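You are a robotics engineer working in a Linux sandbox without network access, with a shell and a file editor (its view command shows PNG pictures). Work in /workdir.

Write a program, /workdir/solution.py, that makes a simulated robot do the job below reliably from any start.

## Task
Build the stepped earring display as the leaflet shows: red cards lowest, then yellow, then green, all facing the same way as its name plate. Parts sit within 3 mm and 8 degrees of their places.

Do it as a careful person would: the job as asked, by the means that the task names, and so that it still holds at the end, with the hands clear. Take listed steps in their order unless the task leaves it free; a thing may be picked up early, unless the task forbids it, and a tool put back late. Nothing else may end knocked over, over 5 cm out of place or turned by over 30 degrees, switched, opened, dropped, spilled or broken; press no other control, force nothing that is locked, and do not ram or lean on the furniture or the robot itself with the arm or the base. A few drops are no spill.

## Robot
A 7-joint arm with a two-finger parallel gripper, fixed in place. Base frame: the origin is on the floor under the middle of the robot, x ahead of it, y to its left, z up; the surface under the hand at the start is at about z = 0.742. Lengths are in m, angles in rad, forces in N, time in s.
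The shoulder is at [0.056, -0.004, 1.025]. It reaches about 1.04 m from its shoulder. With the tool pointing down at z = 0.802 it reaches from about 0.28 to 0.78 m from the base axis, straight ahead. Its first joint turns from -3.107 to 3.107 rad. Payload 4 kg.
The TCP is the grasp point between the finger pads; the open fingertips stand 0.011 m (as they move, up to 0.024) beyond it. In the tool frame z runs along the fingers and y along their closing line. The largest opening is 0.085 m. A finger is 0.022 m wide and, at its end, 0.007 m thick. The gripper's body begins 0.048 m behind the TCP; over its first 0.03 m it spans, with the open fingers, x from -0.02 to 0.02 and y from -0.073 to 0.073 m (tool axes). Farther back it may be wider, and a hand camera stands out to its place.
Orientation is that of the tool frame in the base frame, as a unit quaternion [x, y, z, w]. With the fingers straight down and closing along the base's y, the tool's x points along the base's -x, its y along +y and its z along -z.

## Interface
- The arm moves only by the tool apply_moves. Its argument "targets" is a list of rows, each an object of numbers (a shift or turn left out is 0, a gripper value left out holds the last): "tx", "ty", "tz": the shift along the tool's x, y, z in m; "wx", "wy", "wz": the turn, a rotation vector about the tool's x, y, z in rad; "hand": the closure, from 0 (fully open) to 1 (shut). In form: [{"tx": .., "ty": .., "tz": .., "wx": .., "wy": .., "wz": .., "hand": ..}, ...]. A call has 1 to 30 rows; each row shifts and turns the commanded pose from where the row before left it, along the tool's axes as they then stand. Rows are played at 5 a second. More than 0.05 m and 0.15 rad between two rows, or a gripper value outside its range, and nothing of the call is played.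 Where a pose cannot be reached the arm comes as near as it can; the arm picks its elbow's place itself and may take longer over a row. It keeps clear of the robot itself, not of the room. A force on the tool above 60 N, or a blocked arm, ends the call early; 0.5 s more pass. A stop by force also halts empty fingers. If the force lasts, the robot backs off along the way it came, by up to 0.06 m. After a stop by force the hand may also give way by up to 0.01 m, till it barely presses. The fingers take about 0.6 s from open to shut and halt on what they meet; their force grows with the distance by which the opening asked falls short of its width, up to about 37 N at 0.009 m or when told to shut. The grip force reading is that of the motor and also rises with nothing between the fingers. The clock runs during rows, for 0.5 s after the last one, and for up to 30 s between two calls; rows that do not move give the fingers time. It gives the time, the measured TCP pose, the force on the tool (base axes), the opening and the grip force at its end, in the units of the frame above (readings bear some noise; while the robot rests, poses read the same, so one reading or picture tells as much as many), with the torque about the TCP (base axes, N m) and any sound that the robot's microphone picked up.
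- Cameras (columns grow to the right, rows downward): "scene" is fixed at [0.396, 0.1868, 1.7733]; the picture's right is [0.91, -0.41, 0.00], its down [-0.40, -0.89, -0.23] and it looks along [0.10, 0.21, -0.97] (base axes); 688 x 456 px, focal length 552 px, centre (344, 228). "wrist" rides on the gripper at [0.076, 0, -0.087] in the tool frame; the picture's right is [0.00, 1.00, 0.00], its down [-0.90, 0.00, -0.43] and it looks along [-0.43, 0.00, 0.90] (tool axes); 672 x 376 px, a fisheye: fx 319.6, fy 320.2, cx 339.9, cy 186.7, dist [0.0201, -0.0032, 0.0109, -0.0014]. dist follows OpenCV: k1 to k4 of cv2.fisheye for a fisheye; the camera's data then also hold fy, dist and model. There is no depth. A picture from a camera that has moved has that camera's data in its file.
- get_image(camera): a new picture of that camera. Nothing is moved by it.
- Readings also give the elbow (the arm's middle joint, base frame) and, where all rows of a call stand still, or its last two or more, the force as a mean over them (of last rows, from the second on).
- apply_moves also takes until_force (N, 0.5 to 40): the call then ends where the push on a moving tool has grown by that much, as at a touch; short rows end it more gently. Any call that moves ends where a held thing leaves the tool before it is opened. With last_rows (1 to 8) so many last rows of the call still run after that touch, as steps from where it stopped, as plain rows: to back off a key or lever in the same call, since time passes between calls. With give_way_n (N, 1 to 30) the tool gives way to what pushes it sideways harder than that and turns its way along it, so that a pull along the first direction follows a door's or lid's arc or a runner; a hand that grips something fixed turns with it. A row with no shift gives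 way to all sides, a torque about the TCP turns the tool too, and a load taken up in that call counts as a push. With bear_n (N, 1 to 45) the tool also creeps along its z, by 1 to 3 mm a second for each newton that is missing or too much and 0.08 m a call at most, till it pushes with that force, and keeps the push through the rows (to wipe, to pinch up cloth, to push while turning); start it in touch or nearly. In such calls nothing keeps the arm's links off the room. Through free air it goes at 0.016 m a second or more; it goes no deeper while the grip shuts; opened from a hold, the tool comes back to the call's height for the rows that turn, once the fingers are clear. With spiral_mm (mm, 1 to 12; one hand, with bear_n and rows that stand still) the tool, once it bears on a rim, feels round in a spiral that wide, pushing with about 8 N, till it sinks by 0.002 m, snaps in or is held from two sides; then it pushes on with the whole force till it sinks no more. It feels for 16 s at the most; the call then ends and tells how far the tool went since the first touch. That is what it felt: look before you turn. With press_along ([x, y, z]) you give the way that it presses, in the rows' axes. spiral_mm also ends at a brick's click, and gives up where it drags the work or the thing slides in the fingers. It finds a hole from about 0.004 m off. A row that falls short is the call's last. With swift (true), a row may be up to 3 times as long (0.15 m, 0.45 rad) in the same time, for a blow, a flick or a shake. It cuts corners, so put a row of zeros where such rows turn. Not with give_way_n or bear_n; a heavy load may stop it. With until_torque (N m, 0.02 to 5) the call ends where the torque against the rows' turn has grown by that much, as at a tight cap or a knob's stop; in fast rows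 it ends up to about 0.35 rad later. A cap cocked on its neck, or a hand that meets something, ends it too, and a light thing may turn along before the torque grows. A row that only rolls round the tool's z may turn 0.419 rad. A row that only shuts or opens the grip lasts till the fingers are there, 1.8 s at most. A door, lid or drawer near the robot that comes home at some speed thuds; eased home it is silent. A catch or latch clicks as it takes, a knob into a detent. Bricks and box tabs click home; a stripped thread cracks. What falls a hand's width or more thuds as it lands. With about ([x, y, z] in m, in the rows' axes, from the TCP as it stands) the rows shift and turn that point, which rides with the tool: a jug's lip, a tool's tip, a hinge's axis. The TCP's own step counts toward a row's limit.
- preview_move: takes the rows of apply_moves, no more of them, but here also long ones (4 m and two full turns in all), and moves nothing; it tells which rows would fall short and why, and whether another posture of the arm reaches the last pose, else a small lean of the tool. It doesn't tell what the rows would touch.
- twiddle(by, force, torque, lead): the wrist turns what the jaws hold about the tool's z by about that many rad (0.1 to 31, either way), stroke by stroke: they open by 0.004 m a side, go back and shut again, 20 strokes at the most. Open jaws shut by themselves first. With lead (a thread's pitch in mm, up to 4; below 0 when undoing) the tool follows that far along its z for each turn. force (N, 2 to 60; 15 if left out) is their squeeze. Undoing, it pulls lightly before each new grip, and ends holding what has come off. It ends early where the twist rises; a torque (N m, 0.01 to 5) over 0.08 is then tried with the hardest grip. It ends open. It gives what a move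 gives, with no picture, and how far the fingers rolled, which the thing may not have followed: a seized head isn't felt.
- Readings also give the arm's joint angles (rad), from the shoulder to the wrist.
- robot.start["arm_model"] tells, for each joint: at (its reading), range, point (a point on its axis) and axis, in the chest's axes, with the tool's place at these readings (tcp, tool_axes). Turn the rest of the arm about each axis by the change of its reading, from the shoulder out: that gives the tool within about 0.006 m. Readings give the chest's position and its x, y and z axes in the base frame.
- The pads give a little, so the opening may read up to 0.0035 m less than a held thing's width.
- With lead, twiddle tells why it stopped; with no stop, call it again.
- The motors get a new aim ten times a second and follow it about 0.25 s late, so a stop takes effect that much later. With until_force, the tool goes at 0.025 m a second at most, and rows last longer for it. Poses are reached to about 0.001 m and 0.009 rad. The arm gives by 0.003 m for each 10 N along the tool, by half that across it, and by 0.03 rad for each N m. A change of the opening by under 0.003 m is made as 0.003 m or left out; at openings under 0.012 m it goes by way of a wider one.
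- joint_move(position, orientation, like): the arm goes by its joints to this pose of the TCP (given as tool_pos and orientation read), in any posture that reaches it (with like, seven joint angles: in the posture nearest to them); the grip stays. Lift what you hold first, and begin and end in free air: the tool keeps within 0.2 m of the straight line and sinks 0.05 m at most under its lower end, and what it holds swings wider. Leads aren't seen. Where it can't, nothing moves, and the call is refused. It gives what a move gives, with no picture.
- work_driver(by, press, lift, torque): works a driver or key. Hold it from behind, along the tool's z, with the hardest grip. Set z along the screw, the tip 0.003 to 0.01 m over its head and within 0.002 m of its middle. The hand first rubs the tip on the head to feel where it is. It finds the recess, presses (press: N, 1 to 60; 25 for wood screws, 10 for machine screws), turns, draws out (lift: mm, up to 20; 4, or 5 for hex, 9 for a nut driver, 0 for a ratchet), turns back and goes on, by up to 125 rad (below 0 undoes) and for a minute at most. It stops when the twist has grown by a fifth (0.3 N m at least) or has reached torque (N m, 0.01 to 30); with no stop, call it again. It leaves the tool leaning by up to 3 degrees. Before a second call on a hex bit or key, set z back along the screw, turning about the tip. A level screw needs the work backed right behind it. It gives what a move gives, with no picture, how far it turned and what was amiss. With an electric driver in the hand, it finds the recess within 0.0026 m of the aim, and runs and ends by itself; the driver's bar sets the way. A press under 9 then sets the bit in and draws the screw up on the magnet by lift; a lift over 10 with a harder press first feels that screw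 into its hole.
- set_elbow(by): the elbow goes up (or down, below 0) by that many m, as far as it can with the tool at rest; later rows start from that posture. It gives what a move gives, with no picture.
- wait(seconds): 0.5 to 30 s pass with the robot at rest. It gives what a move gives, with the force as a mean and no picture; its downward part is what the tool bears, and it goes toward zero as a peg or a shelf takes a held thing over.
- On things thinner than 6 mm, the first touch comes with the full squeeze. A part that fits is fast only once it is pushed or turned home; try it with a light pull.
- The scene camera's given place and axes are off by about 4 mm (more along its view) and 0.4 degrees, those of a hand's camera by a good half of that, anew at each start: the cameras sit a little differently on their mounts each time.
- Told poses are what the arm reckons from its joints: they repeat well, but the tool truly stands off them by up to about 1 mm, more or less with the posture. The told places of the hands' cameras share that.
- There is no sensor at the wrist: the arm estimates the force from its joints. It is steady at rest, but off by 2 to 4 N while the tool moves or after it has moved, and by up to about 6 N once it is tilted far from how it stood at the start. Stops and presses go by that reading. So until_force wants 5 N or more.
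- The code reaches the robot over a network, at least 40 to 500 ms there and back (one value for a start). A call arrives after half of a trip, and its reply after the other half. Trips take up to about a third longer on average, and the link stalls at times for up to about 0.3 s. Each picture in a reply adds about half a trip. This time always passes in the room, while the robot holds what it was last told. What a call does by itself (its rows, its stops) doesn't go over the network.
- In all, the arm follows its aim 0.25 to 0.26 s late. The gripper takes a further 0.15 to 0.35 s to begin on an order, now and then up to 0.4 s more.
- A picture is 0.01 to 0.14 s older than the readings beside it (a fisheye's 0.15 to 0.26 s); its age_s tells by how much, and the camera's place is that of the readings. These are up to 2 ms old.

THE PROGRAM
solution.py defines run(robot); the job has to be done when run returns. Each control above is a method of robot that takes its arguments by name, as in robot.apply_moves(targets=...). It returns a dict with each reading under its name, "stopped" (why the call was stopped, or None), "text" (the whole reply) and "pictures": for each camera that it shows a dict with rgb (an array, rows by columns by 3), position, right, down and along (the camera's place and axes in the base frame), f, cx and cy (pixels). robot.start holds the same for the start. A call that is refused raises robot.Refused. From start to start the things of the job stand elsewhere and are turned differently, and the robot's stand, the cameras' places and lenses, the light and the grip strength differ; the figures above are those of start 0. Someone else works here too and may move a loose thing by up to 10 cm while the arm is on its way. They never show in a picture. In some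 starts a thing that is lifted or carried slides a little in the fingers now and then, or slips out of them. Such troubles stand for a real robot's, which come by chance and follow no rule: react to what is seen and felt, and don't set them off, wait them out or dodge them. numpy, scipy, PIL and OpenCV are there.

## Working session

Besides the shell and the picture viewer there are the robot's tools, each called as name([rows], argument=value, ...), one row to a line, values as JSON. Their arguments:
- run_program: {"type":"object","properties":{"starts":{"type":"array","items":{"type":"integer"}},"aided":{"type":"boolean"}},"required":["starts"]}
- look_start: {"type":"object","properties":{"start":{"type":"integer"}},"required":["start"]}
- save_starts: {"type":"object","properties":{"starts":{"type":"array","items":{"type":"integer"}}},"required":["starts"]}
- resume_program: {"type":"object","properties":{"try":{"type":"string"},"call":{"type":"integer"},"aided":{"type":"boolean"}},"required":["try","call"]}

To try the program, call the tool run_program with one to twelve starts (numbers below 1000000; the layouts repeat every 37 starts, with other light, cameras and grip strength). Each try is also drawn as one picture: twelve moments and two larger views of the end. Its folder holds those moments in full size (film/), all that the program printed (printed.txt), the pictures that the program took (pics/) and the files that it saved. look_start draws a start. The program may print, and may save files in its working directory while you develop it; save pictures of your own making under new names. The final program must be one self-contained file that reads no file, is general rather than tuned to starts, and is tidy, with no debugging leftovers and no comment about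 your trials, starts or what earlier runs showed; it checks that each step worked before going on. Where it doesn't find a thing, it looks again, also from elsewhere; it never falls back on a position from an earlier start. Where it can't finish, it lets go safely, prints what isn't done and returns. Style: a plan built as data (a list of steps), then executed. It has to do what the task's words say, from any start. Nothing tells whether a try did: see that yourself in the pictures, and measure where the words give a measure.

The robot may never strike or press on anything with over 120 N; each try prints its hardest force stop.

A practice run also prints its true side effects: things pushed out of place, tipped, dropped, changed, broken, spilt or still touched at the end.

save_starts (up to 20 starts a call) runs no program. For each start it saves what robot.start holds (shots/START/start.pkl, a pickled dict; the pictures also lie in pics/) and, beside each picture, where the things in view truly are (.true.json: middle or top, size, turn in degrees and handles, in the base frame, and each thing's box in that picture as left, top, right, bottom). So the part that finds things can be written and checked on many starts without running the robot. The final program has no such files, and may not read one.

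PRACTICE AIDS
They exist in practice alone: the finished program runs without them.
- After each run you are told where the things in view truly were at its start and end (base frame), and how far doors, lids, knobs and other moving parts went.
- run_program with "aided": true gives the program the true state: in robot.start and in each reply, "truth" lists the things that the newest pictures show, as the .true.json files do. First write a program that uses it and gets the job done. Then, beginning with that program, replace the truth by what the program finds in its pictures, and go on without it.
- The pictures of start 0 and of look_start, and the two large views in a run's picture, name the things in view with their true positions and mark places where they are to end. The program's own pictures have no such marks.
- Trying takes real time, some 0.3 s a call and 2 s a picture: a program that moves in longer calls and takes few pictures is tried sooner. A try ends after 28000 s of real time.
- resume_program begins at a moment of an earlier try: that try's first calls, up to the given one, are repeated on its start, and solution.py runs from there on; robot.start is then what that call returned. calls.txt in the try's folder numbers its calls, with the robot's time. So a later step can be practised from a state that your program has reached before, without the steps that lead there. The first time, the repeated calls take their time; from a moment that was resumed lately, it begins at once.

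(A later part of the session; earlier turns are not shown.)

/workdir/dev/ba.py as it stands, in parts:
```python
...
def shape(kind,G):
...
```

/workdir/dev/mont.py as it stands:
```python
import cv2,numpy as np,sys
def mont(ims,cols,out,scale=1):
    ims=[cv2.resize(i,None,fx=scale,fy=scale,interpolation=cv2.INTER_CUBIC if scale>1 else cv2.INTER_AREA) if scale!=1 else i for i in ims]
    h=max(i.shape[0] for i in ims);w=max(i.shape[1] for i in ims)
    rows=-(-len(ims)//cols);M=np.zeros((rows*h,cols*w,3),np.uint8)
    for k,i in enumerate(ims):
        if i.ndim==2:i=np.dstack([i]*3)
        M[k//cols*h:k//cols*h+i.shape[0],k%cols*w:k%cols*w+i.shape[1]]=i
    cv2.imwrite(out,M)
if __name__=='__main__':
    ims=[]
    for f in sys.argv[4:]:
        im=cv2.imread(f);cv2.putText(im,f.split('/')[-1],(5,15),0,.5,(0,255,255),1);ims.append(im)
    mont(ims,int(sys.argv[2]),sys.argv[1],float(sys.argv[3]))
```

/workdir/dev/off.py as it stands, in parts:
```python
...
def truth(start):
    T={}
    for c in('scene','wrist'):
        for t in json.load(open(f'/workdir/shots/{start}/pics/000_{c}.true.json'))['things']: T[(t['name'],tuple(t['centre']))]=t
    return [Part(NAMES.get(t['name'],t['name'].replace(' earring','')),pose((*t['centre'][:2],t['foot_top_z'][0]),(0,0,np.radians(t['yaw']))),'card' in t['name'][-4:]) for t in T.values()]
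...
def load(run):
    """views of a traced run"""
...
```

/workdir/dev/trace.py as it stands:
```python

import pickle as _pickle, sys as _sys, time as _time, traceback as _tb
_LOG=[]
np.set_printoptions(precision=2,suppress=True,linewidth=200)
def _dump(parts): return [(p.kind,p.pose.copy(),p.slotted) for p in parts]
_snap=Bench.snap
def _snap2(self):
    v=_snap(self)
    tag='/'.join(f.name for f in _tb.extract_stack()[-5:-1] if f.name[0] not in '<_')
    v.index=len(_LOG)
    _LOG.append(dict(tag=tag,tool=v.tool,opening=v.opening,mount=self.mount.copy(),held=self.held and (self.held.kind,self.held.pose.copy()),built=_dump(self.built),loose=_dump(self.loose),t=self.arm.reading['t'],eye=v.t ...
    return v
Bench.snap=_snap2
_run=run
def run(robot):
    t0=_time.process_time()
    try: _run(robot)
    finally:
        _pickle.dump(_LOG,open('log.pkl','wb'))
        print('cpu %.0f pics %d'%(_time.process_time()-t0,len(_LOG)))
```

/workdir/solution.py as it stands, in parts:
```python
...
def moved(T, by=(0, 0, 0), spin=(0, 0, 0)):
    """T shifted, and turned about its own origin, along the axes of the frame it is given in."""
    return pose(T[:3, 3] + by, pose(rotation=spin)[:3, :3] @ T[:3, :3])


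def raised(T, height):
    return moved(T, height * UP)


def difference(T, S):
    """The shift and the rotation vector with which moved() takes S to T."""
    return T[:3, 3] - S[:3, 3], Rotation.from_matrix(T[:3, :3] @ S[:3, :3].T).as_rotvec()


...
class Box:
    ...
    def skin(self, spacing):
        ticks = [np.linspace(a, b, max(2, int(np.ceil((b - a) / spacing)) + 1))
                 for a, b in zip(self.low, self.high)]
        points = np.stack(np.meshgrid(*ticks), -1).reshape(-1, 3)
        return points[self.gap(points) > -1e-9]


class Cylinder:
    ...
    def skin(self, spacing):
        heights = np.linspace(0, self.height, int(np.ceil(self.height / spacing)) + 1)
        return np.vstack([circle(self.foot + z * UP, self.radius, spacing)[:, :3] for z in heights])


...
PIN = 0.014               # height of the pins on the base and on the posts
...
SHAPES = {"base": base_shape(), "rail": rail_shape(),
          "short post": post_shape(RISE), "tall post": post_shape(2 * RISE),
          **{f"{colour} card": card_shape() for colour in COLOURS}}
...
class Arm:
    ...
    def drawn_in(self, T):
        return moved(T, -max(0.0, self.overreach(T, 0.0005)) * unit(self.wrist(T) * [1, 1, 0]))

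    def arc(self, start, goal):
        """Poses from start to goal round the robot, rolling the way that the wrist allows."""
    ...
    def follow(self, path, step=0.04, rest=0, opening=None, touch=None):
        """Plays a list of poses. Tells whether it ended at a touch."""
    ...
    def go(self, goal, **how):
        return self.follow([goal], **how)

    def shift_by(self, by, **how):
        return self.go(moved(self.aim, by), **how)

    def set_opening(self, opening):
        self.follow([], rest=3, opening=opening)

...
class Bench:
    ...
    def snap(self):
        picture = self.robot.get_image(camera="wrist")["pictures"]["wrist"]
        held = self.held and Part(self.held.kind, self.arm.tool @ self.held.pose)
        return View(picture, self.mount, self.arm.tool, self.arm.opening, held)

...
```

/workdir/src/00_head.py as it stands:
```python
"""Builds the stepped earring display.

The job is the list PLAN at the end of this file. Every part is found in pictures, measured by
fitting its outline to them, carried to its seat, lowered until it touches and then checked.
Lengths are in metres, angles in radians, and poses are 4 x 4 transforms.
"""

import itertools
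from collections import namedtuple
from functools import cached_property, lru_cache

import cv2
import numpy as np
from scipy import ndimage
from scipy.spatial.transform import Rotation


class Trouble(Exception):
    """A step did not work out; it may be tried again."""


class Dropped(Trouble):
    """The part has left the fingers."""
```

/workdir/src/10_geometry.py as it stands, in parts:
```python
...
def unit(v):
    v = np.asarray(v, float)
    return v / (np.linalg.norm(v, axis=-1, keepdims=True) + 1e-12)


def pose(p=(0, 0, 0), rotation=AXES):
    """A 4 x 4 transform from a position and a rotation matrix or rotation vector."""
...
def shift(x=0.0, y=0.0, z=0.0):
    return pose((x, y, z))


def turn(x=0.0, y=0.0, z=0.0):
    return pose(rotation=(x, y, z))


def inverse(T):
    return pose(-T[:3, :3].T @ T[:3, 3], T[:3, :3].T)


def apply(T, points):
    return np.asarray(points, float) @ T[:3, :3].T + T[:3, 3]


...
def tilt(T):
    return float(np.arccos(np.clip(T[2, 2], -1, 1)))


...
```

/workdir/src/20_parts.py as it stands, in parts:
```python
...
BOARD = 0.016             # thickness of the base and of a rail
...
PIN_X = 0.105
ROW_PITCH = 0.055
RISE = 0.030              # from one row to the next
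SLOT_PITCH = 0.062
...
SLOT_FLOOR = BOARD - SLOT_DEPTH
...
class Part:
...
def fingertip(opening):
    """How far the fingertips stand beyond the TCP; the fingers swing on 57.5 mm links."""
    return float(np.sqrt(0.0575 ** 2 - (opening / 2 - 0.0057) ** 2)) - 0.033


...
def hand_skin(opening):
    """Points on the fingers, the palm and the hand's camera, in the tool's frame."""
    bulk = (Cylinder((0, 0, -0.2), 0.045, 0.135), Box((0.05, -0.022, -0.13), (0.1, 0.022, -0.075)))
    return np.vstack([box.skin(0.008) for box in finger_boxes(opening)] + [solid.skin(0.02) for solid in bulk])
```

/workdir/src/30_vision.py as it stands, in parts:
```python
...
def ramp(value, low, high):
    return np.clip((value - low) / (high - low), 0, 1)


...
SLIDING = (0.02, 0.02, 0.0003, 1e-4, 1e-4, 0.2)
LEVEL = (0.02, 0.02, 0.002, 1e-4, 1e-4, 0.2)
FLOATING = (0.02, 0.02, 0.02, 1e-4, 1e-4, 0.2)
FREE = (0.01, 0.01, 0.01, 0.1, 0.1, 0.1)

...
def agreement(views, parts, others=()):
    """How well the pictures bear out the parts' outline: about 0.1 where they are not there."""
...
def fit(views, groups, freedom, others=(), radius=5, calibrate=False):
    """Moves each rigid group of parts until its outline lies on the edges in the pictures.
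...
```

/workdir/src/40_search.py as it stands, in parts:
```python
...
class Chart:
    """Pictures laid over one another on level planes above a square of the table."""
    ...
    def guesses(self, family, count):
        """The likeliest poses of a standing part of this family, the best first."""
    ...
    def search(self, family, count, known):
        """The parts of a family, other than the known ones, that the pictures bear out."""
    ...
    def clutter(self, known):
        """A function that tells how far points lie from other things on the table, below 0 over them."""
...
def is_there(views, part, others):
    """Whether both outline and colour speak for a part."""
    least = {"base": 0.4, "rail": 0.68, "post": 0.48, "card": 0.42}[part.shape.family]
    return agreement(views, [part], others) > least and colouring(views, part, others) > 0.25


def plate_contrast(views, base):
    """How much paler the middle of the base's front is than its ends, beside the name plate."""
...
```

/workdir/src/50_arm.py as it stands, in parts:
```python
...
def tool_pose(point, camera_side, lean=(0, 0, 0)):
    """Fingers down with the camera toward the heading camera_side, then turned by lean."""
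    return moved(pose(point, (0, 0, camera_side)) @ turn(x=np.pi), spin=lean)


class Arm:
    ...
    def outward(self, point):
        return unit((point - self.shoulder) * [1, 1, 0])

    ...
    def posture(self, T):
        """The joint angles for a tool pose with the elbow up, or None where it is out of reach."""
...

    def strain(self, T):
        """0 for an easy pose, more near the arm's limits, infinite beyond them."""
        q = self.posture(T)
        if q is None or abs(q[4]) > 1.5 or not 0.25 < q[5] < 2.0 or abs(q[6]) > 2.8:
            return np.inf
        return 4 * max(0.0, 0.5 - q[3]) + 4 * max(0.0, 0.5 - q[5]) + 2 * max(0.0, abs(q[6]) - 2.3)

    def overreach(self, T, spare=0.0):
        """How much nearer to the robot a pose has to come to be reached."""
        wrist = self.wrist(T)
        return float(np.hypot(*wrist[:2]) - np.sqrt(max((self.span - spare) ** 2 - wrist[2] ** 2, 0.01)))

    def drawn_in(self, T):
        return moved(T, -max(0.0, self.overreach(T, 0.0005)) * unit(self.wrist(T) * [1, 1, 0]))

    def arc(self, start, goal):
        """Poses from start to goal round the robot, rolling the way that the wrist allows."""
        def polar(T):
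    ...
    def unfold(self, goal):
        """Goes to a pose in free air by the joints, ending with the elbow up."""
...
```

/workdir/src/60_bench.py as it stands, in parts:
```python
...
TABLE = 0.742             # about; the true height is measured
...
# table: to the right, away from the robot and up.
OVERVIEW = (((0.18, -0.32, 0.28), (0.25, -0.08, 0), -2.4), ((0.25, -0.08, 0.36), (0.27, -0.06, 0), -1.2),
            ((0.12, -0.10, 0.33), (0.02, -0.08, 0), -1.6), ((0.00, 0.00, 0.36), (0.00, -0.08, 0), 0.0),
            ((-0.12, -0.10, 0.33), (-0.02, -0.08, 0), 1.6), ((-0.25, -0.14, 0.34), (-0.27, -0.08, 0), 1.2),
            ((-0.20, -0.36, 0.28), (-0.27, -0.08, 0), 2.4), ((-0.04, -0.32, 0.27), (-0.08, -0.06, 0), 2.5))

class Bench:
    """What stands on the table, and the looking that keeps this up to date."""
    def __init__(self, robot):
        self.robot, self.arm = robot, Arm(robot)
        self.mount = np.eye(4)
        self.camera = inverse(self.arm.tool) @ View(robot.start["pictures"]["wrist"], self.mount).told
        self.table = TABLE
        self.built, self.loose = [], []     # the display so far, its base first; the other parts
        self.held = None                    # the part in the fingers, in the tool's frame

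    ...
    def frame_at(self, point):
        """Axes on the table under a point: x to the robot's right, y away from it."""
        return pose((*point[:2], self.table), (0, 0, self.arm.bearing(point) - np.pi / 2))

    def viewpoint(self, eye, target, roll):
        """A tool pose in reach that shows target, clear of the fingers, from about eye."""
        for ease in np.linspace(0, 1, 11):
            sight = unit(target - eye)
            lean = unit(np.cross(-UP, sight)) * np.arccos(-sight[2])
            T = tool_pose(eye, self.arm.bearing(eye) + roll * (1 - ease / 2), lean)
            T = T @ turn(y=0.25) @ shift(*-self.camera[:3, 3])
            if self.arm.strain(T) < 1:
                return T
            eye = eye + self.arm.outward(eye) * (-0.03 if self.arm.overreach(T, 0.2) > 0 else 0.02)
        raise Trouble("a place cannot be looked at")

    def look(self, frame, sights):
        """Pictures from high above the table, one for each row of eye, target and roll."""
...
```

```bash
cd /workdir && sed -i 's/colouring(views, part, others) > 0.25/colouring(views, part, others) > 0.4/' src/40_search.py && cat >> src/60_bench.py <<'EOF'

    @property
    def base(self):
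        return self.built[0]

    def others(self, *parts):
        return [part for part in self.built + self.loose if part not in parts]

    def find_base(self):
        """Looks for the base, first where the scene camera points and then to both sides."""
        scene = self.robot.start["pictures"]["scene"]
        eye, along = np.array(scene["position"]), np.array(scene["along"])
        ahead = 0.55 * self.arm.outward(eye + along * (TABLE - eye[2]) / along[2])
        frames = [self.frame_at(self.arm.shoulder + apply(turn(z=swing), ahead)) for swing in (0, -0.7, 0.7, -1.4)]
        self.arm.unfold(self.viewpoint(*apply(frames[0], GLANCE[0][:2]), GLANCE[0][2]))
        for frame in frames:
            views = self.look(frame, GLANCE)
            for guess in Chart(views, frame[:3, 3], 0.4).guesses("base", 2):
                base = Part("base", guess)
                fit(views, [[base]], FLOATING, radius=8, calibrate=True)
                if is_there(views, base, []):
                    return base, views
                for view in views:
                    view.pose = view.told
        raise Trouble("the base is not found")

    def survey(self):
        """Finds every part, and with them the table's height and how the camera sits on the hand."""
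        base, views = self.find_base()
        self.mount, self.table = inverse(views[0].told) @ views[0].pose, base.pose[2, 3]
        frame = self.frame_at(base.middle)
        views += self.look(frame, OVERVIEW)
        fit(views, [[base]], FLOATING, calibrate=True)
        self.built, self.table = [base], base.pose[2, 3]
        self.loose = self.chart(views).search("rail", 6, self.built)
        fit(views, [[part] for part in self.others()], FLOATING, radius=2, calibrate=True)
        self.mount, self.table = inverse(views[0].told) @ views[0].pose, base.pose[2, 3]
        chart = self.chart(views)
        self.loose += chart.search("post", 9, self.others())
        self.loose += chart.search("card", 18, self.others())
        self.room = chart.clutter(self.others())
        self.face_base(views)

    def chart(self, views):
        return Chart(views, apply(self.frame_at(self.base.middle), (0, -0.08, 0)), 0.5)

    def face_base(self, views):
        """Turns the base's frame so that its front is the side with the name plate."""
        for sights in ((), *PLATE_SIGHTS):
            views = views + self.look(self.frame_at(self.base.middle), sights)
            sides = [Part("base", self.base.pose @ turn(z=angle)) for angle in (0, np.pi)]
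            contrast = [plate_contrast(views, side) for side in sides]
            print("plate", contrast)  # DEBUG
            if max(contrast) > 1.35:
                self.base.pose = sides[np.argmax(contrast)].pose
                return
        raise Trouble("the name plate is not found")


EOF
python - <<'EOF'
s=open('/workdir/src/60_bench.py').read()
s=s.replace('''OVERVIEW = (''','''GLANCE = (((-0.1, -0.1, 0.38), (-0.12, 0, 0), 0.8), ((0, -0.05, 0.38), (0, 0, 0), 0.0),
          ((0.1, -0.1, 0.38), (0.12, 0, 0), -0.8))
PLATE_SIGHTS = ((((0, -0.05, 0.36), (0, 0, 0), 0.0), ((0, 0.17, 0.3), (0, 0.13, 0), 0.0), ((0, -0.05, 0.36), (0, 0, 0), 0.0)),
                (((0.06, -0.27, 0.27), (0, -0.08, 0), -1.6), ((-0.06, -0.27, 0.27), (0, -0.08, 0), 1.6)))
OVERVIEW = (''')
s=s.replace('''        self.held = None  ''','''        self.room = None                    # tells the distance from things that are not of this job
        self.held = None  ''')
open('/workdir/src/60_bench.py','w').write(s)
EOF
cat > src/70_grasp.py <<'EOF'
# ---------------------------------------------------------------- choosing a grasp

# pick, put: the tool's poses; origin, seat: the part's poses that go with them
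Grasp = namedtuple("Grasp", "cost opening pick origin put seat")
Option = namedtuple("Option", "cost tool frame opening")

# sides: turns about z that the hand may take; symmetry: how many of them leave the part the same;
# offsets: grip places along x; spare: how much wider than the part the jaws may come down
Handling = namedtuple("Handling", "sides symmetry offsets spare")
HANDLING = {"post": Handling(1, 24, (0,), (0.022, 0.01)),
            "rail": Handling(1, 2, (0, -0.025, 0.025, -0.05, 0.05), (0.016, 0.009, 0.005)),
            "card": Handling(2, 1, (0,), (0.026,))}


def holds(shape):
    """Ways to hold a part: the tool's pose in the part's frame, and how awkward that is."""
    handling = HANDLING[shape.family]
    lowest = {"post": max(0.006, shape.height - 0.03), "rail": 0.0035, "card": shape.height - 0.015}[shape.family]
    for side, offset, pitch in itertools.product(range(handling.sides), handling.offsets, np.linspace(-0.72, 0.72, 13)):
        height = lowest + 0.008 * np.cos(pitch) + 0.011 * abs(np.sin(pitch))
        hold = tool_pose((offset, 0, height), side * np.pi) @ turn(y=pitch) @ shift(z=0.008 - fingertip(shape.width))
        yield hold, abs(pitch) + 2 * pitch ** 2 + 16 * abs(offset)


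def crowding(bench, tool, opening, others):
    """0 where the hand stands well clear of the other parts, 3 and more where it touches one."""
    points = apply(tool, hand_skin(opening))
    points = points[points[:, 2] < max(bench.table + 0.16, tool[2, 3])]
    gap = min((part.gap(points) for part in others if part.gap([tool[:3, 3]]) < 0.16), default=1.0)
    return 3 * ramp(gap, 0.012, 0) ** 2 + 2000 * max(0.0, 0.001 - gap)


def intrusion(bench, tool, opening):
    """0 where the hand keeps away from the things that are not of this job."""
    points = apply(tool, hand_skin(opening))
    room = bench.room(points) + 0.07 * (points[:, 2] > bench.table + 0.125)
    return 60 * max(0.0, 0.015 - room.min())


def best_option(bench, shape, frame, hold, spares, others):
    """The easiest way to have the hand at a part in this pose, leaning the part where the arm is short."""
    options = [Option(np.inf, None, None, None)]
    count = HANDLING[shape.family].symmetry
    for turned in (frame @ turn(z=2 * np.pi * k / count) for k in range(count)):
        toward_robot = np.sign(turned[:3, 1] @ bench.arm.outward(frame[:3, 3]))
        for lean in np.arange(0, 0.01 if shape.family == "post" else 0.26, 0.0125):
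            leaning = turned @ shift(z=shape.depth / 2) @ turn(x=toward_robot * lean) @ shift(z=-shape.depth / 2)
            tool = leaning @ hold
            cost = max(bench.arm.strain(tool), bench.arm.strain(leaning @ shift(z=0.02) @ hold)) + 40 * lean
            if cost < np.inf:
                for rank, spare in enumerate(spares):
                    opening = shape.width + spare
                    extra = 0.4 * rank + crowding(bench, tool, opening, others)
                    if shape.family != "card":
                        extra += intrusion(bench, tool, opening)
                    options.append(Option(cost + extra, tool, leaning, opening))
                    if extra < 0.4 * (rank + 1):
                        break
                break
    return min(options, key=lambda option: option.cost)


def plan_grasp(bench, part, seat):
    """The hold that is easiest both where the part stands and at its seat."""
    best, others = Grasp(np.inf, *[None] * 5), bench.others(part)
    for hold, cost in sorted(holds(part.shape), key=lambda pair: pair[1]):
        if cost >= best.cost:
            break
        pick = best_option(bench, part.shape, part.pose, hold, HANDLING[part.shape.family].spare, others)
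        if cost + pick.cost < best.cost:
            put = best_option(bench, part.shape, seat, hold, (LET_GO,), others)
            if cost + pick.cost + put.cost < best.cost:
                best = Grasp(cost + pick.cost + put.cost, pick.opening, pick.tool, pick.frame, put.tool, put.frame)
    return best


LET_GO = 0.014


EOF
cat > dev/t3.py <<'EOF'
exec(open('/workdir/dev/off.py').read())
class R: pass
steps=[("tall post",(s*PIN_X,ROW_PITCH,BOARD)) for s in(-1,1)]+[("short post",(s*PIN_X,0,BOARD)) for s in(-1,1)]+[("rail",(0,r*ROW_PITCH,BOARD+(r+1)*RISE)) for r in(-1,0,1)]
steps+=[(f"{c} card",(k*SLOT_PITCH,r*ROW_PITCH,BOARD+(r+1)*RISE+SLOT_FLOOR)) for c,r in(("green",1),("yellow",0),("red",-1)) for k in(-1,0,1)]
for st in map(int,sys.argv[1:]):
    r=R();r.start=pickle.load(open(f'shots/{st}/start.pkl','rb'));B=Bench(r)
    T=truth(st);B.built=[p for p in T if p.kind=='base'];B.loose=[p for p in T if p.kind!='base'];B.table=B.base.pose[2,3];B.room=lambda p:np.ones(len(p))
    out=[];t0=time.time()
    for kind,s in steps:
        seat=B.base.pose@shift(*s)
        C=[(plan_grasp(B,p,seat),p) for p in B.loose if p.kind==kind]
        if not C: continue
        g,p=min(C,key=lambda c:c[0].cost)
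        if g.pick is None: out.append(kind[:3]+' NONE');continue
        H=inverse(g.origin)@g.pick
        c1,c2=crowding(B,g.pick,g.opening,B.others(p)),crowding(B,g.put,p.shape.width+LET_GO,B.others(p))
        if g.cost>3 or max(c1,c2)>1.5: out.append(f"{kind[:3]}[{g.cost:.1f} p{np.degrees(np.arccos(-H[2,2])):.0f} l{np.degrees(tilt(g.origin)):.0f},{np.degrees(tilt(g.seat)):.0f} c{c1:.1f},{c2:.1f}]")
        B.loose.remove(p);p.pose=seat;B.built.append(p)
    print(st,*out,'%.0fs'%(time.time()-t0))
EOF
(python dev/t3.py $(seq 0 18) > /tmp/a.txt 2>&1 & python dev/t3.py $(seq 19 36) > /tmp/b.txt 2>&1; wait); cat /tmp/a.txt /tmp/b.txt
```

```text
0 gre[3.7 p28 l0,3 c0.0,0.0] gre[3.6 p14 l0,4 c0.0,0.0] 4s
1 4s
2 rai[2.6 p0 l0,0 c1.8,0.0] 7s
3 gre[3.9 p21 l0,4 c0.0,0.0] gre[3.9 p7 l0,4 c0.0,0.0] 4s
4 4s
5 5s
6 4s
7 rai[2.6 p0 l0,0 c1.8,0.0] 6s
8 5s
9 4s
10 rai[6.7 p0 l0,9 c0.0,0.0] gre[7.1 p0 l0,9 c0.0,0.0] gre[7.2 p0 l0,9 c0.0,0.0] yel[6.5 p14 l4,3 c0.0,0.0] 5s
11 rai[5.5 p7 l0,4 c0.1,1.6] yel[4.4 p34 l3,0 c0.0,0.0] red[5.0 p14 l0,4 c0.0,0.9] red[4.6 p0 l0,4 c0.0,0.8] red[4.7 p7 l0,4 c0.0,0.8] 8s
12 3s
13 6s
14 3s
15 5s
16 rai[7.2 p14 l0,6 c1.2,0.0] gre[5.7 p0 l0,7 c0.0,0.0] gre[6.1 p0 l0,8 c0.0,0.0] yel[5.8 p7 l5,1 c0.0,0.0] 7s
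17 3s
18 5s
19 rai[6.2 p0 l0,7 c0.2,0.0] gre[6.2 p0 l0,8 c0.0,0.0] gre[6.7 p7 l0,8 c0.0,0.0] yel[6.6 p21 l4,2 c0.0,0.0] 5s
20 3s
21 rai[9.2 p0 l0,0 c8.4,0.0] 8s
22 rai[3.7 p0 l0,2 c0.0,1.4] yel[5.1 p21 l4,1 c0.0,0.0] red[3.1 p0 l0,3 c0.0,0.4] red[3.3 p7 l0,3 c0.0,0.4] red[4.5 p0 l0,4 c0.0,0.8] 5s
23 5s
24 3s
25 3s
26 4s
27 4s
28 7s
29 3s
30 4s
31 yel[7.8 p14 l7,1 c0.0,0.0] red[5.4 p0 l0,5 c0.0,1.1] 5s
32 7s
33 rai[3.9 p28 l0,0 c1.7,0.0] 6s
34 rai[5.5 p21 l0,4 c0.7,0.0] gre[4.7 p0 l0,6 c0.0,0.0] gre[5.3 p0 l0,6 c0.0,0.0] yel[5.2 p7 l4,1 c0.0,0.0] 6s
35 3s
36 rai[2.6 p0 l0,0 c1.8,0.0] 6s
```

```bash
cd /workdir && cat > src/80_builder.py <<'EOF'
# ---------------------------------------------------------------- handling

TRAVEL = 0.165            # hand and load cross the table at this height
TOUCH = 8.0               # N


def mm(values):  # DEBUG
    return np.round(np.asarray(values) * 1000, 1)  # DEBUG


def rel(T, S):  # DEBUG
    return mm(np.concatenate(difference(inverse(S) @ T, np.eye(4))))  # DEBUG


class Builder:
    """Carries out the steps of the plan."""

    def __init__(self, robot):
        self.bench = Bench(robot)
        self.arm = self.bench.arm

    def survey(self):
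        self.bench.survey()
        print("mount", rel(self.bench.mount, np.eye(4)), "table", self.bench.table, len(self.bench.loose))  # DEBUG

    # moving about

    def headroom(self, tool):
        """How far the tool has to rise from a pose for hand and load to pass over everything."""
        points, held = hand_skin(0.0), self.bench.held
        if held:
            points = np.vstack([points, apply(held.pose, skin(held.kind))])
        return self.bench.table + TRAVEL - apply(tool, points)[:, 2].min()

    def climb(self, tool):
        rise = max(0.0, self.headroom(tool))
        return [raised(tool, height) for height in np.linspace(0, rise, int(rise / 0.035) + 2)]

    def travel(self, goal, **how):
        """Goes up, across and down to goal, or as near to it as the arm reaches."""
        across = [raised(T, max(0.0, self.headroom(T))) for T in self.arm.arc(self.arm.aim, goal)]
        path = self.climb(self.arm.aim)[1:] + across + self.climb(goal)[-2::-1]
        self.arm.follow([self.arm.drawn_in(T) for T in path], rest=2, **how)

    def high_view(self, tool, target, **how):
        """A picture of a target from travelling height, with the tool turned as given."""
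        over = pose(target, tool[:3, :3]) @ shift(x=-0.055)
        self.travel(over @ shift(z=self.headroom(over) / over[2, 2]), **how)
        return self.bench.snap()

    def close_view(self, tool, **how):
        self.travel(tool, **how)
        return self.bench.snap()

    # the display

    def seat(self, kind, place):
        """The pose in which a part sits at its place on the parts that bear it, and those parts."""
        base, family = self.bench.base, SHAPES[kind].family
        nominal = base.pose @ shift(*place)
        row = [part for part in self.bench.built[1:] if abs(apply(inverse(nominal), part.middle)[1]) < 0.01]
        bearers = [part for part in row if part.shape.family == {"rail": "post", "card": "rail"}.get(family)]
        if not bearers:
            return nominal, [base]
        if family == "rail":
            ends = [post.middle for post in bearers]
        else:
            ends = apply(bearers[0].pose, [(-PIN_X, 0, 0), (PIN_X, 0, 0)])
        left, right = sorted(apply(inverse(base.pose), ends), key=lambda end: end[0])
        line_of_row = pose((*(left + right)[:2] / 2, place[2]), (0, 0, np.arctan2(*(right - left)[1::-1])))
        return base.pose @ line_of_row @ shift(x=place[0]), bearers

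    def follow_display(self, views):
        """Measures where the display stands now."""
        bench = self.bench
        before = bench.base.pose  # DEBUG
        fit(views, [bench.built], LEVEL, bench.loose)
        print("  display", rel(bench.base.pose, before), "%.2f" % agreement(views, bench.built, bench.loose))  # DEBUG

    # taking a part

    def see_held(self, view, freedom):
        """Measures how the part lies in the fingers; tells how well the picture bears that out."""
        local = copy.copy(view)
        local.pose, local.tool, local.held = inverse(view.tool) @ view.pose, np.eye(4), self.bench.held
        before = local.held.pose  # DEBUG
        fit([local], [[local.held]], freedom, radius=4)
        view.held.pose = view.tool @ local.held.pose
        print("  held", view.index, mm(np.concatenate(difference(local.held.pose, before))), "%.2f" % agreement([local], [local.held]))  # DEBUG
        return agreement([local], [local.held])

    def take(self, kind, seat):
        """Picks up a part of this kind and returns the pose in which it is to be seated."""
        bench, arm = self.bench, self.arm
        plans = [(plan_grasp(bench, part, seat), part) for part in bench.loose if part.kind == kind]
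        grasp, part = min(plans, key=lambda plan: plan[0].cost)
        shape, hold = part.shape, inverse(grasp.origin) @ grasp.pick
        stance = inverse(part.pose) @ grasp.origin
        before = part.pose  # DEBUG
        views = [self.high_view(grasp.pick, part.middle, opening=0.06)]
        fit(views, [[part]], SLIDING, bench.others(part))
        above = shape.height + PIN * (shape.family == "post") + 0.012 - apply(hold, hand_skin(0.0))[:, 2].min()
        views.append(self.close_view(part.pose @ stance @ shift(z=above) @ hold))
        fit(views, [[part]], LEVEL, bench.others(part))
        print(" take cost %.1f pitch %.0f" % (grasp.cost, np.degrees(np.arccos(-hold[2, 2]))), rel(part.pose, before), "%.2f" % agreement(views, [part], bench.others(part)))  # DEBUG
        origin = part.pose @ stance
        arm.follow([arm.drawn_in(origin @ shift(z=above) @ hold)], rest=2, opening=grasp.opening)
        if arm.follow([origin @ shift(z=0.02) @ hold, origin @ hold], step=0.005, touch=TOUCH):
            raise Trouble("the fingers met something")
        arm.set_opening(0)
        lying = inverse(arm.tool) @ origin
        bench.held = Part(kind, pose(lying[:3, 3] * [1, 0, 1], inverse(hold)[:3, :3]))
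        bench.loose.remove(part)
        print("  shut", mm(arm.opening), arm.reading["ft_force"], arm.reading["moment"])  # DEBUG
        arm.shift_by(0.02 * origin[:3, 2], step=0.005, rest=2)
        self.see_held(bench.snap(), IN_HAND)
        return grasp.seat

    # seating it

    def put(self, kind, place, planned):
        bench, arm, held = self.bench, self.arm, self.bench.held
        seat, bearers = self.seat(kind, place)
        stance, depth = inverse(seat) @ planned, held.shape.depth

        def tool_at(height):
            return self.seat(kind, place)[0] @ stance @ shift(z=height) @ inverse(held.pose)

        views = [self.high_view(tool_at(0), seat[:3, 3])]
        self.see_held(views[-1], IN_HAND)
        self.follow_display(views)
        views.append(self.close_view(tool_at(depth + 0.014)))
        self.follow_display(views)
        for _ in range(4):
            view = views[-1]
            self.see_held(view, IN_HAND)
            self.follow_display([view])
            seat = self.seat(kind, place)[0] @ stance
            print("  off", rel(view.held.pose, seat))  # DEBUG
            home = moved(arm.aim, view.tool[:3, 3] - arm.aim[:3, 3] + seat[:3, 3] - view.held.pose[:3, 3])
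            axis = seat[:3, 2]
            arm.go(moved(home, (depth + 0.004) * axis), step=0.005, rest=2)
            bench.snap()  # DEBUG
            print("  off", rel(arm.tool @ held.pose, seat), arm.reading["ft_force"])  # DEBUG
            arm.go(moved(home, -0.005 * axis), step=0.002, touch=TOUCH)
            height = apply(inverse(seat), (arm.tool @ held.pose)[:3, 3])[2]
            print("  down", rel(arm.tool @ held.pose, seat), arm.reading["ft_force"], arm.reading["moment"])  # DEBUG
            bench.snap()  # DEBUG
            if height < 0.003:
                break
            arm.go(moved(home, (depth + 0.014) * axis), step=0.005, rest=2)
            views.append(bench.snap())
        else:
            raise Trouble("does not go in")
        arm.set_opening(held.shape.width + LET_GO)
        bench.held = None
        part = Part(kind, self.seat(kind, place)[0], slotted=held.shape.family == "card")
        arm.follow([moved(arm.aim, 0.02 * axis), arm.drawn_in(moved(arm.aim, 0.05 * axis))], step=0.01, rest=2)
        views = [bench.snap(), self.high_view(arm.aim, part.middle, opening=0.06)]
        group = [*bench.built, part]
        fit(views, [group], LEVEL, bench.loose)
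        fit(views, [[part]], FREE, bench.others())
        nominal = bench.base.pose @ shift(*place)
        print(" PLACED", rel(part.pose @ shift(z=part.shape.height / 2), nominal @ shift(z=part.shape.height / 2)), "%.2f" % agreement(views, [part], bench.others()))  # DEBUG
        bench.built.append(part)

    def fit_part(self, kind, place):
        print(kind, place, self.arm.reading["t"])  # DEBUG
        self.put(kind, place, self.take(kind, self.seat(kind, place)[0]))


EOF
cat > src/90_plan.py <<'EOF'
# ---------------------------------------------------------------- the plan

Step = namedtuple("Step", "name action arguments")


def fitting(kind, where, x, row, z):
    """The step that fits one part; rows are counted from the name plate: 0, 1, 2."""
    return Step(f"fit the {where} {kind}", Builder.fit_part, (kind, (x, (row - 1) * ROW_PITCH, BOARD + z)))


PLAN = [
    Step("find the parts", Builder.survey, ()),
    *[fitting(kind, where, x, row, 0)
      for kind, row in (("tall post", 2), ("short post", 1))
      for where, x in (("left", -PIN_X), ("right", PIN_X))],
    *[fitting("rail", where, 0, row, row * RISE)
      for row, where in enumerate(("front", "middle", "back"))],
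    *[fitting(kind, where, x, row, row * RISE + SLOT_FLOOR)
      for kind, row in (("green card", 2), ("yellow card", 1), ("red card", 0))
      for where, x in (("left", -SLOT_PITCH), ("middle", 0), ("right", SLOT_PITCH))],
]


def run(robot):
    builder = Builder(robot)
    for step in PLAN:
        step.action(builder, *step.arguments)
EOF
sed -i 's/^import itertools/import copy\nimport itertools/' src/00_head.py
sed -i 's/^FREE = (0.01, 0.01, 0.01, 0.1, 0.1, 0.1)/&\nIN_HAND = (0.0005, 0.001, 0.0005, 0.01, 0.003, 0.01)/' src/30_vision.py
cat > build.sh <<'EOF'
#!/bin/sh
cd /workdir && cat src/*.py dev/trace.py > solution.py && python -c "import solution" && rm -rf __pycache__
EOF
chmod +x build.sh; ./build.sh
```

```text
(no output)
```

run_program(starts=[9], aided=true)

```text
start 9: the program crashed; ended at 74 s after 33 calls; force stops 0; side effects: dis tall0 is still touched; picture: runs/008_start9/film.png
truly, at the start (base frame, m): display base middle [0.536, 0.357, 0.762], turned -60.0 degrees; short post middle [0.698, 0.007, 0.769], turned -165.0 degrees; short post middle [0.658, 0.119, 0.769], turned 127.0 degrees; tall post middle [0.63, 0.083, 0.784], turned -144.0 degrees; tall post middle [0.66, 0.178, 0.784], turned 47.0 degrees; card rail middle [0.3, 0.239, 0.755], turned -51.0 degrees; card rail middle [0.393, 0.209, 0.755], turned 124.0 degrees; card rail middle [0.465, 0.219, 0.755], turned -48.0 degrees; red earring card middle [0.302, 0.488, 0.782], turned -52.0 degrees; red earring card middle [0.254, 0.354, 0.782], turned -52.0 degrees; red earring card middle [0.396, 0.466, 0.782], turned -52.0 degrees; yellow earring card middle [0.207, 0.414, 0.782], turned -52.0 degrees; yellow earring card middle [0.349, 0.429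, 0.782], turned -52.0 degrees; yellow earring card middle [0.396, 0.563, 0.782], turned -52.0 degrees; green earring card middle [0.254, 0.451, 0.782], turned -52.0 degrees; green earring card middle [0.349, 0.525, 0.782], turned -52.0 degrees
truly, at the end (base frame, m): display base middle [0.536, 0.357, 0.762], turned -60.0 degrees; short post middle [0.698, 0.007, 0.769], turned -165.0 degrees; short post middle [0.658, 0.119, 0.769], turned 127.0 degrees; tall post middle [0.603, 0.241, 0.948], turned -143.0 degrees; tall post middle [0.66, 0.178, 0.784], turned 47.0 degrees; card rail middle [0.3, 0.239, 0.755], turned -51.0 degrees; card rail middle [0.393, 0.209, 0.755], turned 124.0 degrees; card rail middle [0.465, 0.219, 0.755], turned -48.0 degrees; red earring card middle [0.302, 0.488, 0.782], turned -52.0 degrees; red earring card middle [0.254, 0.354, 0.782], turned -52.0 degrees; red earring card middle [0.396, 0.466, 0.782], turned -52.0 degrees; yellow earring card middle [0.207, 0.414, 0.782], turned -52.0 degrees; yellow earring card middle [0.349, 0.429, 0.782], turned -52.0 degrees; yellow earring card middle [0.396, 0.563, 0.782], turned -52.0 degrees; green earring card middle [0.254, 0.451, 0.782], turned -52.0 degrees; green earring card middle [0.349, 0.525, 0.782], turned -52.0 degrees
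plate [0.0, 2.85542893409729]
mount [ 2.5 -1.9 -2.8 -6.9 -1.8  1.7] table 0.7464291990328036 16
tall post (-0.105, 0.055, 0.016) 39.8
solution.py:1112: RuntimeWarning: invalid value encountered in arccos
  print(" take cost %.1f pitch %.0f" % (grasp.cost, np.degrees(np.arccos(-hold[2, 2]))), rel(part.pose, before), "%.2f" % agreement(views, [part], bench.others(part)))  # DEBUG
 take cost 0.0 pitch nan [-0.7  0.4 -1.4  0.   0.   0.7] 0.75
  shut 22.0 [-0.7, 0.0, -1.2] [0.04, -0.2, 0.23]
  held 13 [-0.3  0.1 -0.7 10.9  4.3  0.5] 0.59
cpu 16 pics 14
Traceback (most recent call last):
  File "solution.py", line 1222, in run
    try: _run(robot)
         ~~~~^^^^^^^
  File "solution.py", line 1205, in run
    step.action(builder, *step.arguments)
    ~~~~~~~~~~~^^^^^^^^^^^^^^^^^^^^^^^^^^
  File "solution.py", line 1176, in fit_part
    self.put(kind, place, self.take(kind, self.seat(kind, place)[0]))
    ~~~~~~~~^^^^^^^^^^^^^^^^^^^^^^^^^^^^^^^^^^^^^^^^^^^^^^^^^^^^^^^^^
  File "solution.py", line 1136, in put
    views = [self.high_view(tool_at(0), seat[:3, 3])]
             ~~~~~~~~~~~~~~^^^^^^^^^^^^^^^^^^^^^^^^^
  File "solution.py", line 1055, in high_view
    self.travel(over @ shift(z=self.headroom(over) / over[2, 2]), **how)
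    ~~~~~~~~~~~^^^^^^^^^^^^^^^^^^^^^^^^^^^^^^^^^^^^^^^^^^^^^^^^^^^^^^^^^
  File "solution.py", line 1050, in travel
    self.arm.follow([self.arm.drawn_in(T) for T in path], rest=2, **how)
    ~~~~~~~~~~~~~~~^^^^^^^^^^^^^^^^^^^^^^^^^^^^^^^^^^^^^^^^^^^^^^^^^^^^^
  File "solution.py", line 792, in follow
    raise Trouble("the arm fell short of its goal")
<run_path>.Trouble: the arm fell short of its goal
```

```bash
cd /workdir && tail -3 runs/008_start9/calls.txt | cut -c1-700; ls runs/008_start9; wc -l src/*
```

```text
31 70.8 s apply_moves
32 70.8 s get_image
33 74.1 s apply_moves
calls.txt
film
film.png
log.pkl
pics
printed.txt
solution.py
   26 src/00_head.py
  170 src/10_geometry.py
  127 src/20_parts.py
  201 src/30_vision.py
  158 src/40_search.py
  130 src/50_arm.py
  116 src/60_bench.py
   79 src/70_grasp.py
  171 src/80_builder.py
   27 src/90_plan.py
 1205 total
```

View /workdir/runs/008_start9/film.png

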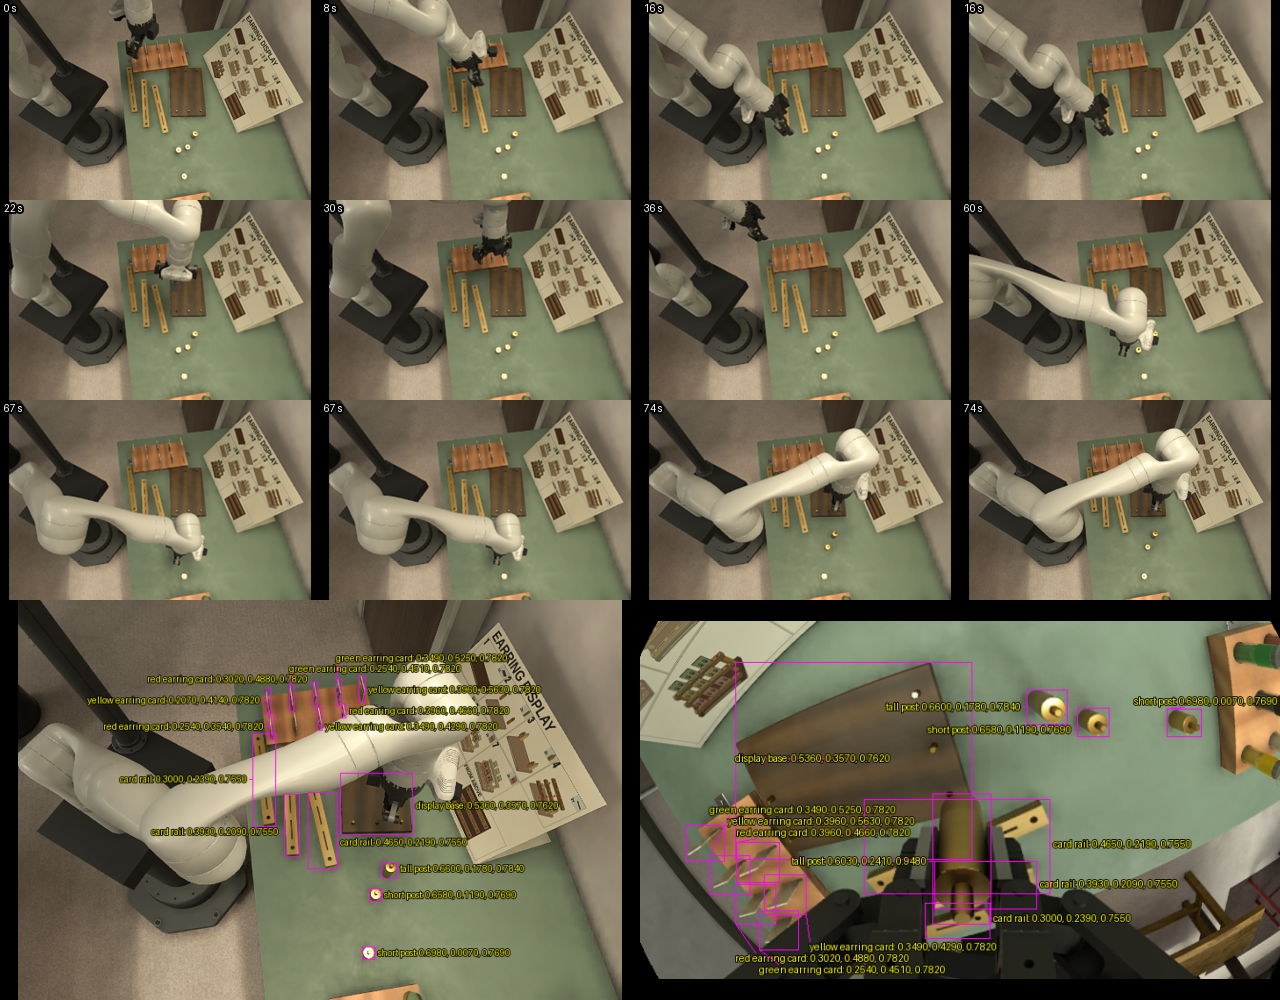

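```bash
cd /workdir && python - <<'EOF'
s=open('dev/trace.py').read()
s=s.replace('''def run(robot):
    t0=_time.process_time()
    try: _run(robot)
''','''class _Spy:
    def __init__(s,r): s.r=r;s.start=r.start;s.Refused=r.Refused;s.n=0;s.f=open('moves.txt','w');s.log=[]
    def __getattr__(s,name):
        def call(**k):
            s.n+=1
            out=getattr(s.r,name)(**k)
            if 'tool_pos' in out:
                s.log.append((s.n,name,k,{a:b for a,b in out.items() if a!='pictures'}))
                print(s.n,name,len(k.get('targets',())),'t',out['t'],np.array(out['tool_pos'])*1000,'q',np.array(out['joint angles']),'F',out['ft_force'],'op',out['opening'],out['stopped'] or '',file=s.f,flush=True)
            elif 'truth' in out: s.log.append((s.n,name,k,{'truth':out['truth']}))
            return out
        return call
def run(robot):
    t0=_time.process_time()
    spy=_Spy(robot)
    try: _run(spy)
    except Exception: print(''.join(_tb.format_exc().splitlines(True)[-7:]),spy.log[-1][3].get('text'))
''').replace("        _pickle.dump(_LOG,","        _pickle.dump(spy.log,open('calls.pkl','wb'))\n        _pickle.dump(_LOG,")
open('dev/trace.py','w').write(s)
EOF
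sed -i 's/np.degrees(np.arccos(-hold\[2, 2\]))/np.degrees(np.arcsin(hold[2, 0]))/' src/80_builder.py; ./build.sh
```

```text
(no output)
```

run_program(starts=[9], aided=true)

```text
start 9: the program ran to its end; ended at 74 s after 33 calls; force stops 0; side effects: dis tall0 is still touched; picture: runs/009_start9/film.png
truly, at the start (base frame, m): display base middle [0.536, 0.357, 0.762], turned -60.0 degrees; short post middle [0.698, 0.007, 0.769], turned -165.0 degrees; short post middle [0.658, 0.119, 0.769], turned 127.0 degrees; tall post middle [0.63, 0.083, 0.784], turned -144.0 degrees; tall post middle [0.66, 0.178, 0.784], turned 47.0 degrees; card rail middle [0.3, 0.239, 0.755], turned -51.0 degrees; card rail middle [0.393, 0.209, 0.755], turned 124.0 degrees; card rail middle [0.465, 0.219, 0.755], turned -48.0 degrees; red earring card middle [0.302, 0.488, 0.782], turned -52.0 degrees; red earring card middle [0.254, 0.354, 0.782], turned -52.0 degrees; red earring card middle [0.396, 0.466, 0.782], turned -52.0 degrees; yellow earring card middle [0.207, 0.414, 0.782], turned -52.0 degrees; yellow earring card middle [0.349, 0.429, 0.782], turned -52.0 degrees; yellow earring card middle [0.396, 0.563, 0.782], turned -52.0 degrees; green earring card middle [0.254, 0.451, 0.782], turned -52.0 degrees; green earring card middle [0.349, 0.525, 0.782], turned -52.0 degrees
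truly, at the end (base frame, m): display base middle [0.536, 0.357, 0.762], turned -60.0 degrees; short post middle [0.698, 0.007, 0.769], turned -165.0 degrees; short post middle [0.658, 0.119, 0.769], turned 127.0 degrees; tall post middle [0.604, 0.241, 0.949], turned -144.0 degrees; tall post middle [0.66, 0.178, 0.784], turned 47.0 degrees; card rail middle [0.3, 0.239, 0.755], turned -51.0 degrees; card rail middle [0.393, 0.209, 0.755], turned 124.0 degrees; card rail middle [0.465, 0.219, 0.755], turned -48.0 degrees; red earring card middle [0.302, 0.488, 0.782], turned -52.0 degrees; red earring card middle [0.254, 0.354, 0.782], turned -52.0 degrees; red earring card middle [0.396, 0.466, 0.782], turned -52.0 degrees; yellow earring card middle [0.207, 0.414, 0.782], turned -52.0 degrees; yellow earring card middle [0.349, 0.429, 0.782], turned -52.0 degrees; yellow earring card middle [0.396, 0.563, 0.782], turned -52.0 degrees; green earring card middle [0.254, 0.451, 0.782], turned -52.0 degrees; green earring card middle [0.349, 0.525, 0.782], turned -52.0 degrees
plate [0.0, 2.7650725841522217]
mount [ 2.3 -1.7 -2.9 -6.7 -1.4  0.8] table 0.7465941298023402 16
tall post (-0.105, 0.055, 0.016) 39.7
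 take cost 0.0 pitch -0 [-0.9  0.4 -1.4  0.   0.   0.4] 0.76
  shut 22.0 [-1.2, 0.0, 0.1] [0.07, -0.31, 0.05]
  held 13 [-0.2  0.1 -0.8  9.5  0.2  0. ] 0.59
    ~~~~~~~~~~~^^^^^^^^^^^^^^^^^^^^^^^^^^^^^^^^^^^^^^^^^^^^^^^^^^^^^^^^^
  File "solution.py", line 1050, in travel
    self.arm.follow([self.arm.drawn_in(T) for T in path], rest=2, **how)
    ~~~~~~~~~~~~~~~^^^^^^^^^^^^^^^^^^^^^^^^^^^^^^^^^^^^^^^^^^^^^^^^^^^^^
  File "solution.py", line 792, in follow
    raise Trouble("the arm fell short of its goal")
<run_path>.Trouble: the arm fell short of its goal
 t: 74.2
tool_pos: [0.6035, 0.2403, 0.9655]
orientation: [0.992, 0.128, 0.001, 0.0]
ft_force: [0.2, 0.4, -1.5]
moment: [-0.04, -0.17, 0.08]
opening: 0.022
grasp_force: 40.8
joint angles: [3.061, -1.169, 1.52, 1.045, 1.243, 1.808, -0.759]
elbow: [0.4449, -0.02, 1.195]
out of reach, approached as far as the arm can: row 12 (row 12: joint 1 at its end (1 is at the shoulder); short by 0.03 m and 0.017 rad)
joints allow a turn about the tool's z of: [2.269, -3.84]
chest position: [-0.0001, -0.0, 1.0249]
chest axes: [[1.0, 0.0, 0.0], [0.0, 1.0, 0.0], [0.0, 0.0, 1.0]]
cpu 16 pics 14
```

```bash
cd /workdir && cut -c1-150 runs/009_start9/moves.txt | head -30
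```

```text
1 joint_move 0 t 3.6 [ 398.5  305.5 1013.6] q [ 0.56  0.15  0.02  1.92 -0.43  0.74  1.38] F [0.2, -1.4, -0.2] op 0.0852 
2 apply_moves 3 t 4.7 [ 399.4  305.3 1012.9] q [ 0.56  0.15  0.02  1.92 -0.43  0.74  1.38] F [0.9, -0.6, -0.8] op 0.0852 
4 apply_moves 11 t 7.6 [ 443.8  259.4 1011.8] q [ 0.78  0.16  0.21  1.88 -0.07  0.72  0.07] F [-0.6, 0.2, -0.8] op 0.0852 
6 apply_moves 11 t 10.4 [ 467.9  200.9 1013.3] q [ 1.02  0.14  0.43  1.94  0.33  0.71 -1.28] F [-0.8, -0.2, -0.1] op 0.0852 
8 apply_moves 17 t 16.0 [489.4  83.1 976.5] q [ 0.94  0.12  0.79  2.15 -0.12  0.42 -2.34] F [1.3, -0.1, -0.3] op 0.0852 
10 apply_moves 13 t 19.2 [ 602.7  148.7 1003.4] q [ 0.69  0.58  0.47  1.29  0.03  1.19 -1.33] F [0.1, 0.4, 1.8] op 0.0852 
12 apply_moves 8 t 21.4 [497.1 272.2 995.4] q [ 0.74  0.54  0.37  1.31 -0.24  1.33 -1.55] F [0.4, -1.1, -0.6] op 0.0852 
14 apply_moves 18 t 25.7 [ 480.6  312.  1018.6] q [ 0.61  0.52 -0.05  1.26  0.03  1.34 -0.02] F [0.8, 0.8, -0.4] op 0.0852 
16 apply_moves 18 t 29.9 [447.2 342.7 995.3] q [ 0.5   0.58 -0.44  1.28  0.29  1.35  1.52] F [-0.5, -0.1, 0.5] op 0.0852 
18 apply_moves 8 t 32.1 [322.4 453.6 985.6] q [ 0.5   0.48 -0.59  1.58  0.04  0.91  1.34] F [-0.4, -0.7, -0.7] op 0.0852 
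20 apply_moves 14 t 35.5 [207.2 377.9 991.9] q [ 0.44  0.02 -0.88  2.22  0.45  0.4   2.09] F [-0.3, -0.8, -0.6] op 0.0852 
22 apply_moves 9 t 39.7 [348.3 248.1 973.5] q [ 1.96 -0.22  1.37  2.36 -0.24  0.32  3.02] F [0.1, -0.9, -2.0] op 0.0852 
24 apply_moves 27 t 60.1 [576.   67.7 936.1] q [ 2.82 -0.68  2.43  1.43  0.45  1.2  -0.19] F [0.4, 0.3, -0.9] op 0.0604 
26 apply_moves 10 t 62.8 [629.6  82.5 857.4] q [ 2.88 -0.9   2.4   1.31  0.62  1.16 -0.27] F [0.4, -0.8, -0.2] op 0.06 
28 apply_moves 3 t 64.1 [629.1  82.1 856.6] q [ 2.88 -0.9   2.4   1.31  0.62  1.16 -0.27] F [0.5, -0.9, 0.3] op 0.044 
29 apply_moves 12 t 67.1 [629.7  82.3 799.9] q [ 2.89 -0.98  2.44  1.36  0.66  1.04 -0.3 ] F [0.0, -0.2, -0.3] op 0.044 
30 apply_moves 3 t 68.8 [629.2  82.3 800.6] q [ 2.89 -0.98  2.44  1.36  0.66  1.04 -0.3 ] F [-1.2, 0.0, 0.1] op 0.022 
31 apply_moves 6 t 70.5 [629.1  82.5 820.1] q [ 2.88 -0.95  2.42  1.34  0.65  1.08 -0.29] F [-0.4, -0.1, -2.2] op 0.022 
33 apply_moves 23 t 74.2 [603.5 240.3 965.5] q [ 3.06 -1.17  1.52  1.04  1.24  1.81 -0.76] F [0.2, 0.4, -1.5] op 0.022 
```

```bash
cd /workdir && python - <<'EOF'
s=open('src/50_arm.py').read()
a=s.index('    def strain');b=s.index('    def arc')
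s=s[:a]+'''    def strain(self, T):
        """0 for an easy pose, more near the arm's limits, infinite beyond them."""
        q = self.posture(T)
        if q is None or q[1] < 0.2 or abs(q[4]) > 1.5 or not 0.25 < q[5] < 2.0 or abs(q[6]) > 2.8:
            return np.inf
        return 4 * max(0.0, 0.5 - q[3]) + 4 * max(0.0, 0.6 - q[5]) + 2 * max(0.0, abs(q[6]) - 2.3)

    def within_reach(self, T):
        """The pose, shifted toward or away from the robot where the arm would be stretched or folded."""
        wrist = self.wrist(T)
        elbow = self.upper * np.array([np.sin(0.22), np.cos(0.22)])
        nearest = elbow[0] + np.sqrt(max(self.fore ** 2 - (elbow[1] - wrist[2]) ** 2, 0.03))
        farthest = np.sqrt(max((self.span - 0.0005) ** 2 - wrist[2] ** 2, 0.2))
        radius = np.hypot(*wrist[:2])
        return moved(T, (np.clip(radius, nearest, farthest) - radius) * unit(wrist * [1, 1, 0]))

'''+s[b:]
open('src/50_arm.py','w').write(s)
s=open('src/60_bench.py').read()
s=s.replace("eye = eye + self.arm.outward(eye) * (-0.03 if self.arm.overreach(T, 0.2) > 0 else 0.02)","eye = eye + 0.02 * self.arm.outward(eye) * np.sign(0.55 - np.linalg.norm(self.arm.wrist(T)))").replace("np.linspace(0, 1, 11)","np.linspace(0, 1, 21)")
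s=s.replace("((0.18, -0.32, 0.28), (0.25, -0.08, 0), -2.4)","((0.26, -0.32, 0.28), (0.24, -0.10, 0), -2.2)").replace("((-0.20, -0.36, 0.28), (-0.27, -0.08, 0), 2.4), ((-0.04, -0.32, 0.27), (-0.08, -0.06, 0), 2.5)","((-0.30, -0.40, 0.27), (-0.26, -0.14, 0), 1.9), ((-0.12, -0.30, 0.26), (-0.14, -0.10, 0), 2.4)")
s=s.replace("(-0.1, -0.1, 0.38)","(-0.1, -0.05, 0.37)").replace("((0.1, -0.1, 0.38)","((0.1, -0.05, 0.37)").replace("((0, -0.05, 0.38)","((0, 0, 0.37)")
open('src/60_bench.py','w').write(s)
EOF
sed -i 's/drawn_in/within_reach/g' src/*.py; ./build.sh
```

```text
(no output)
```

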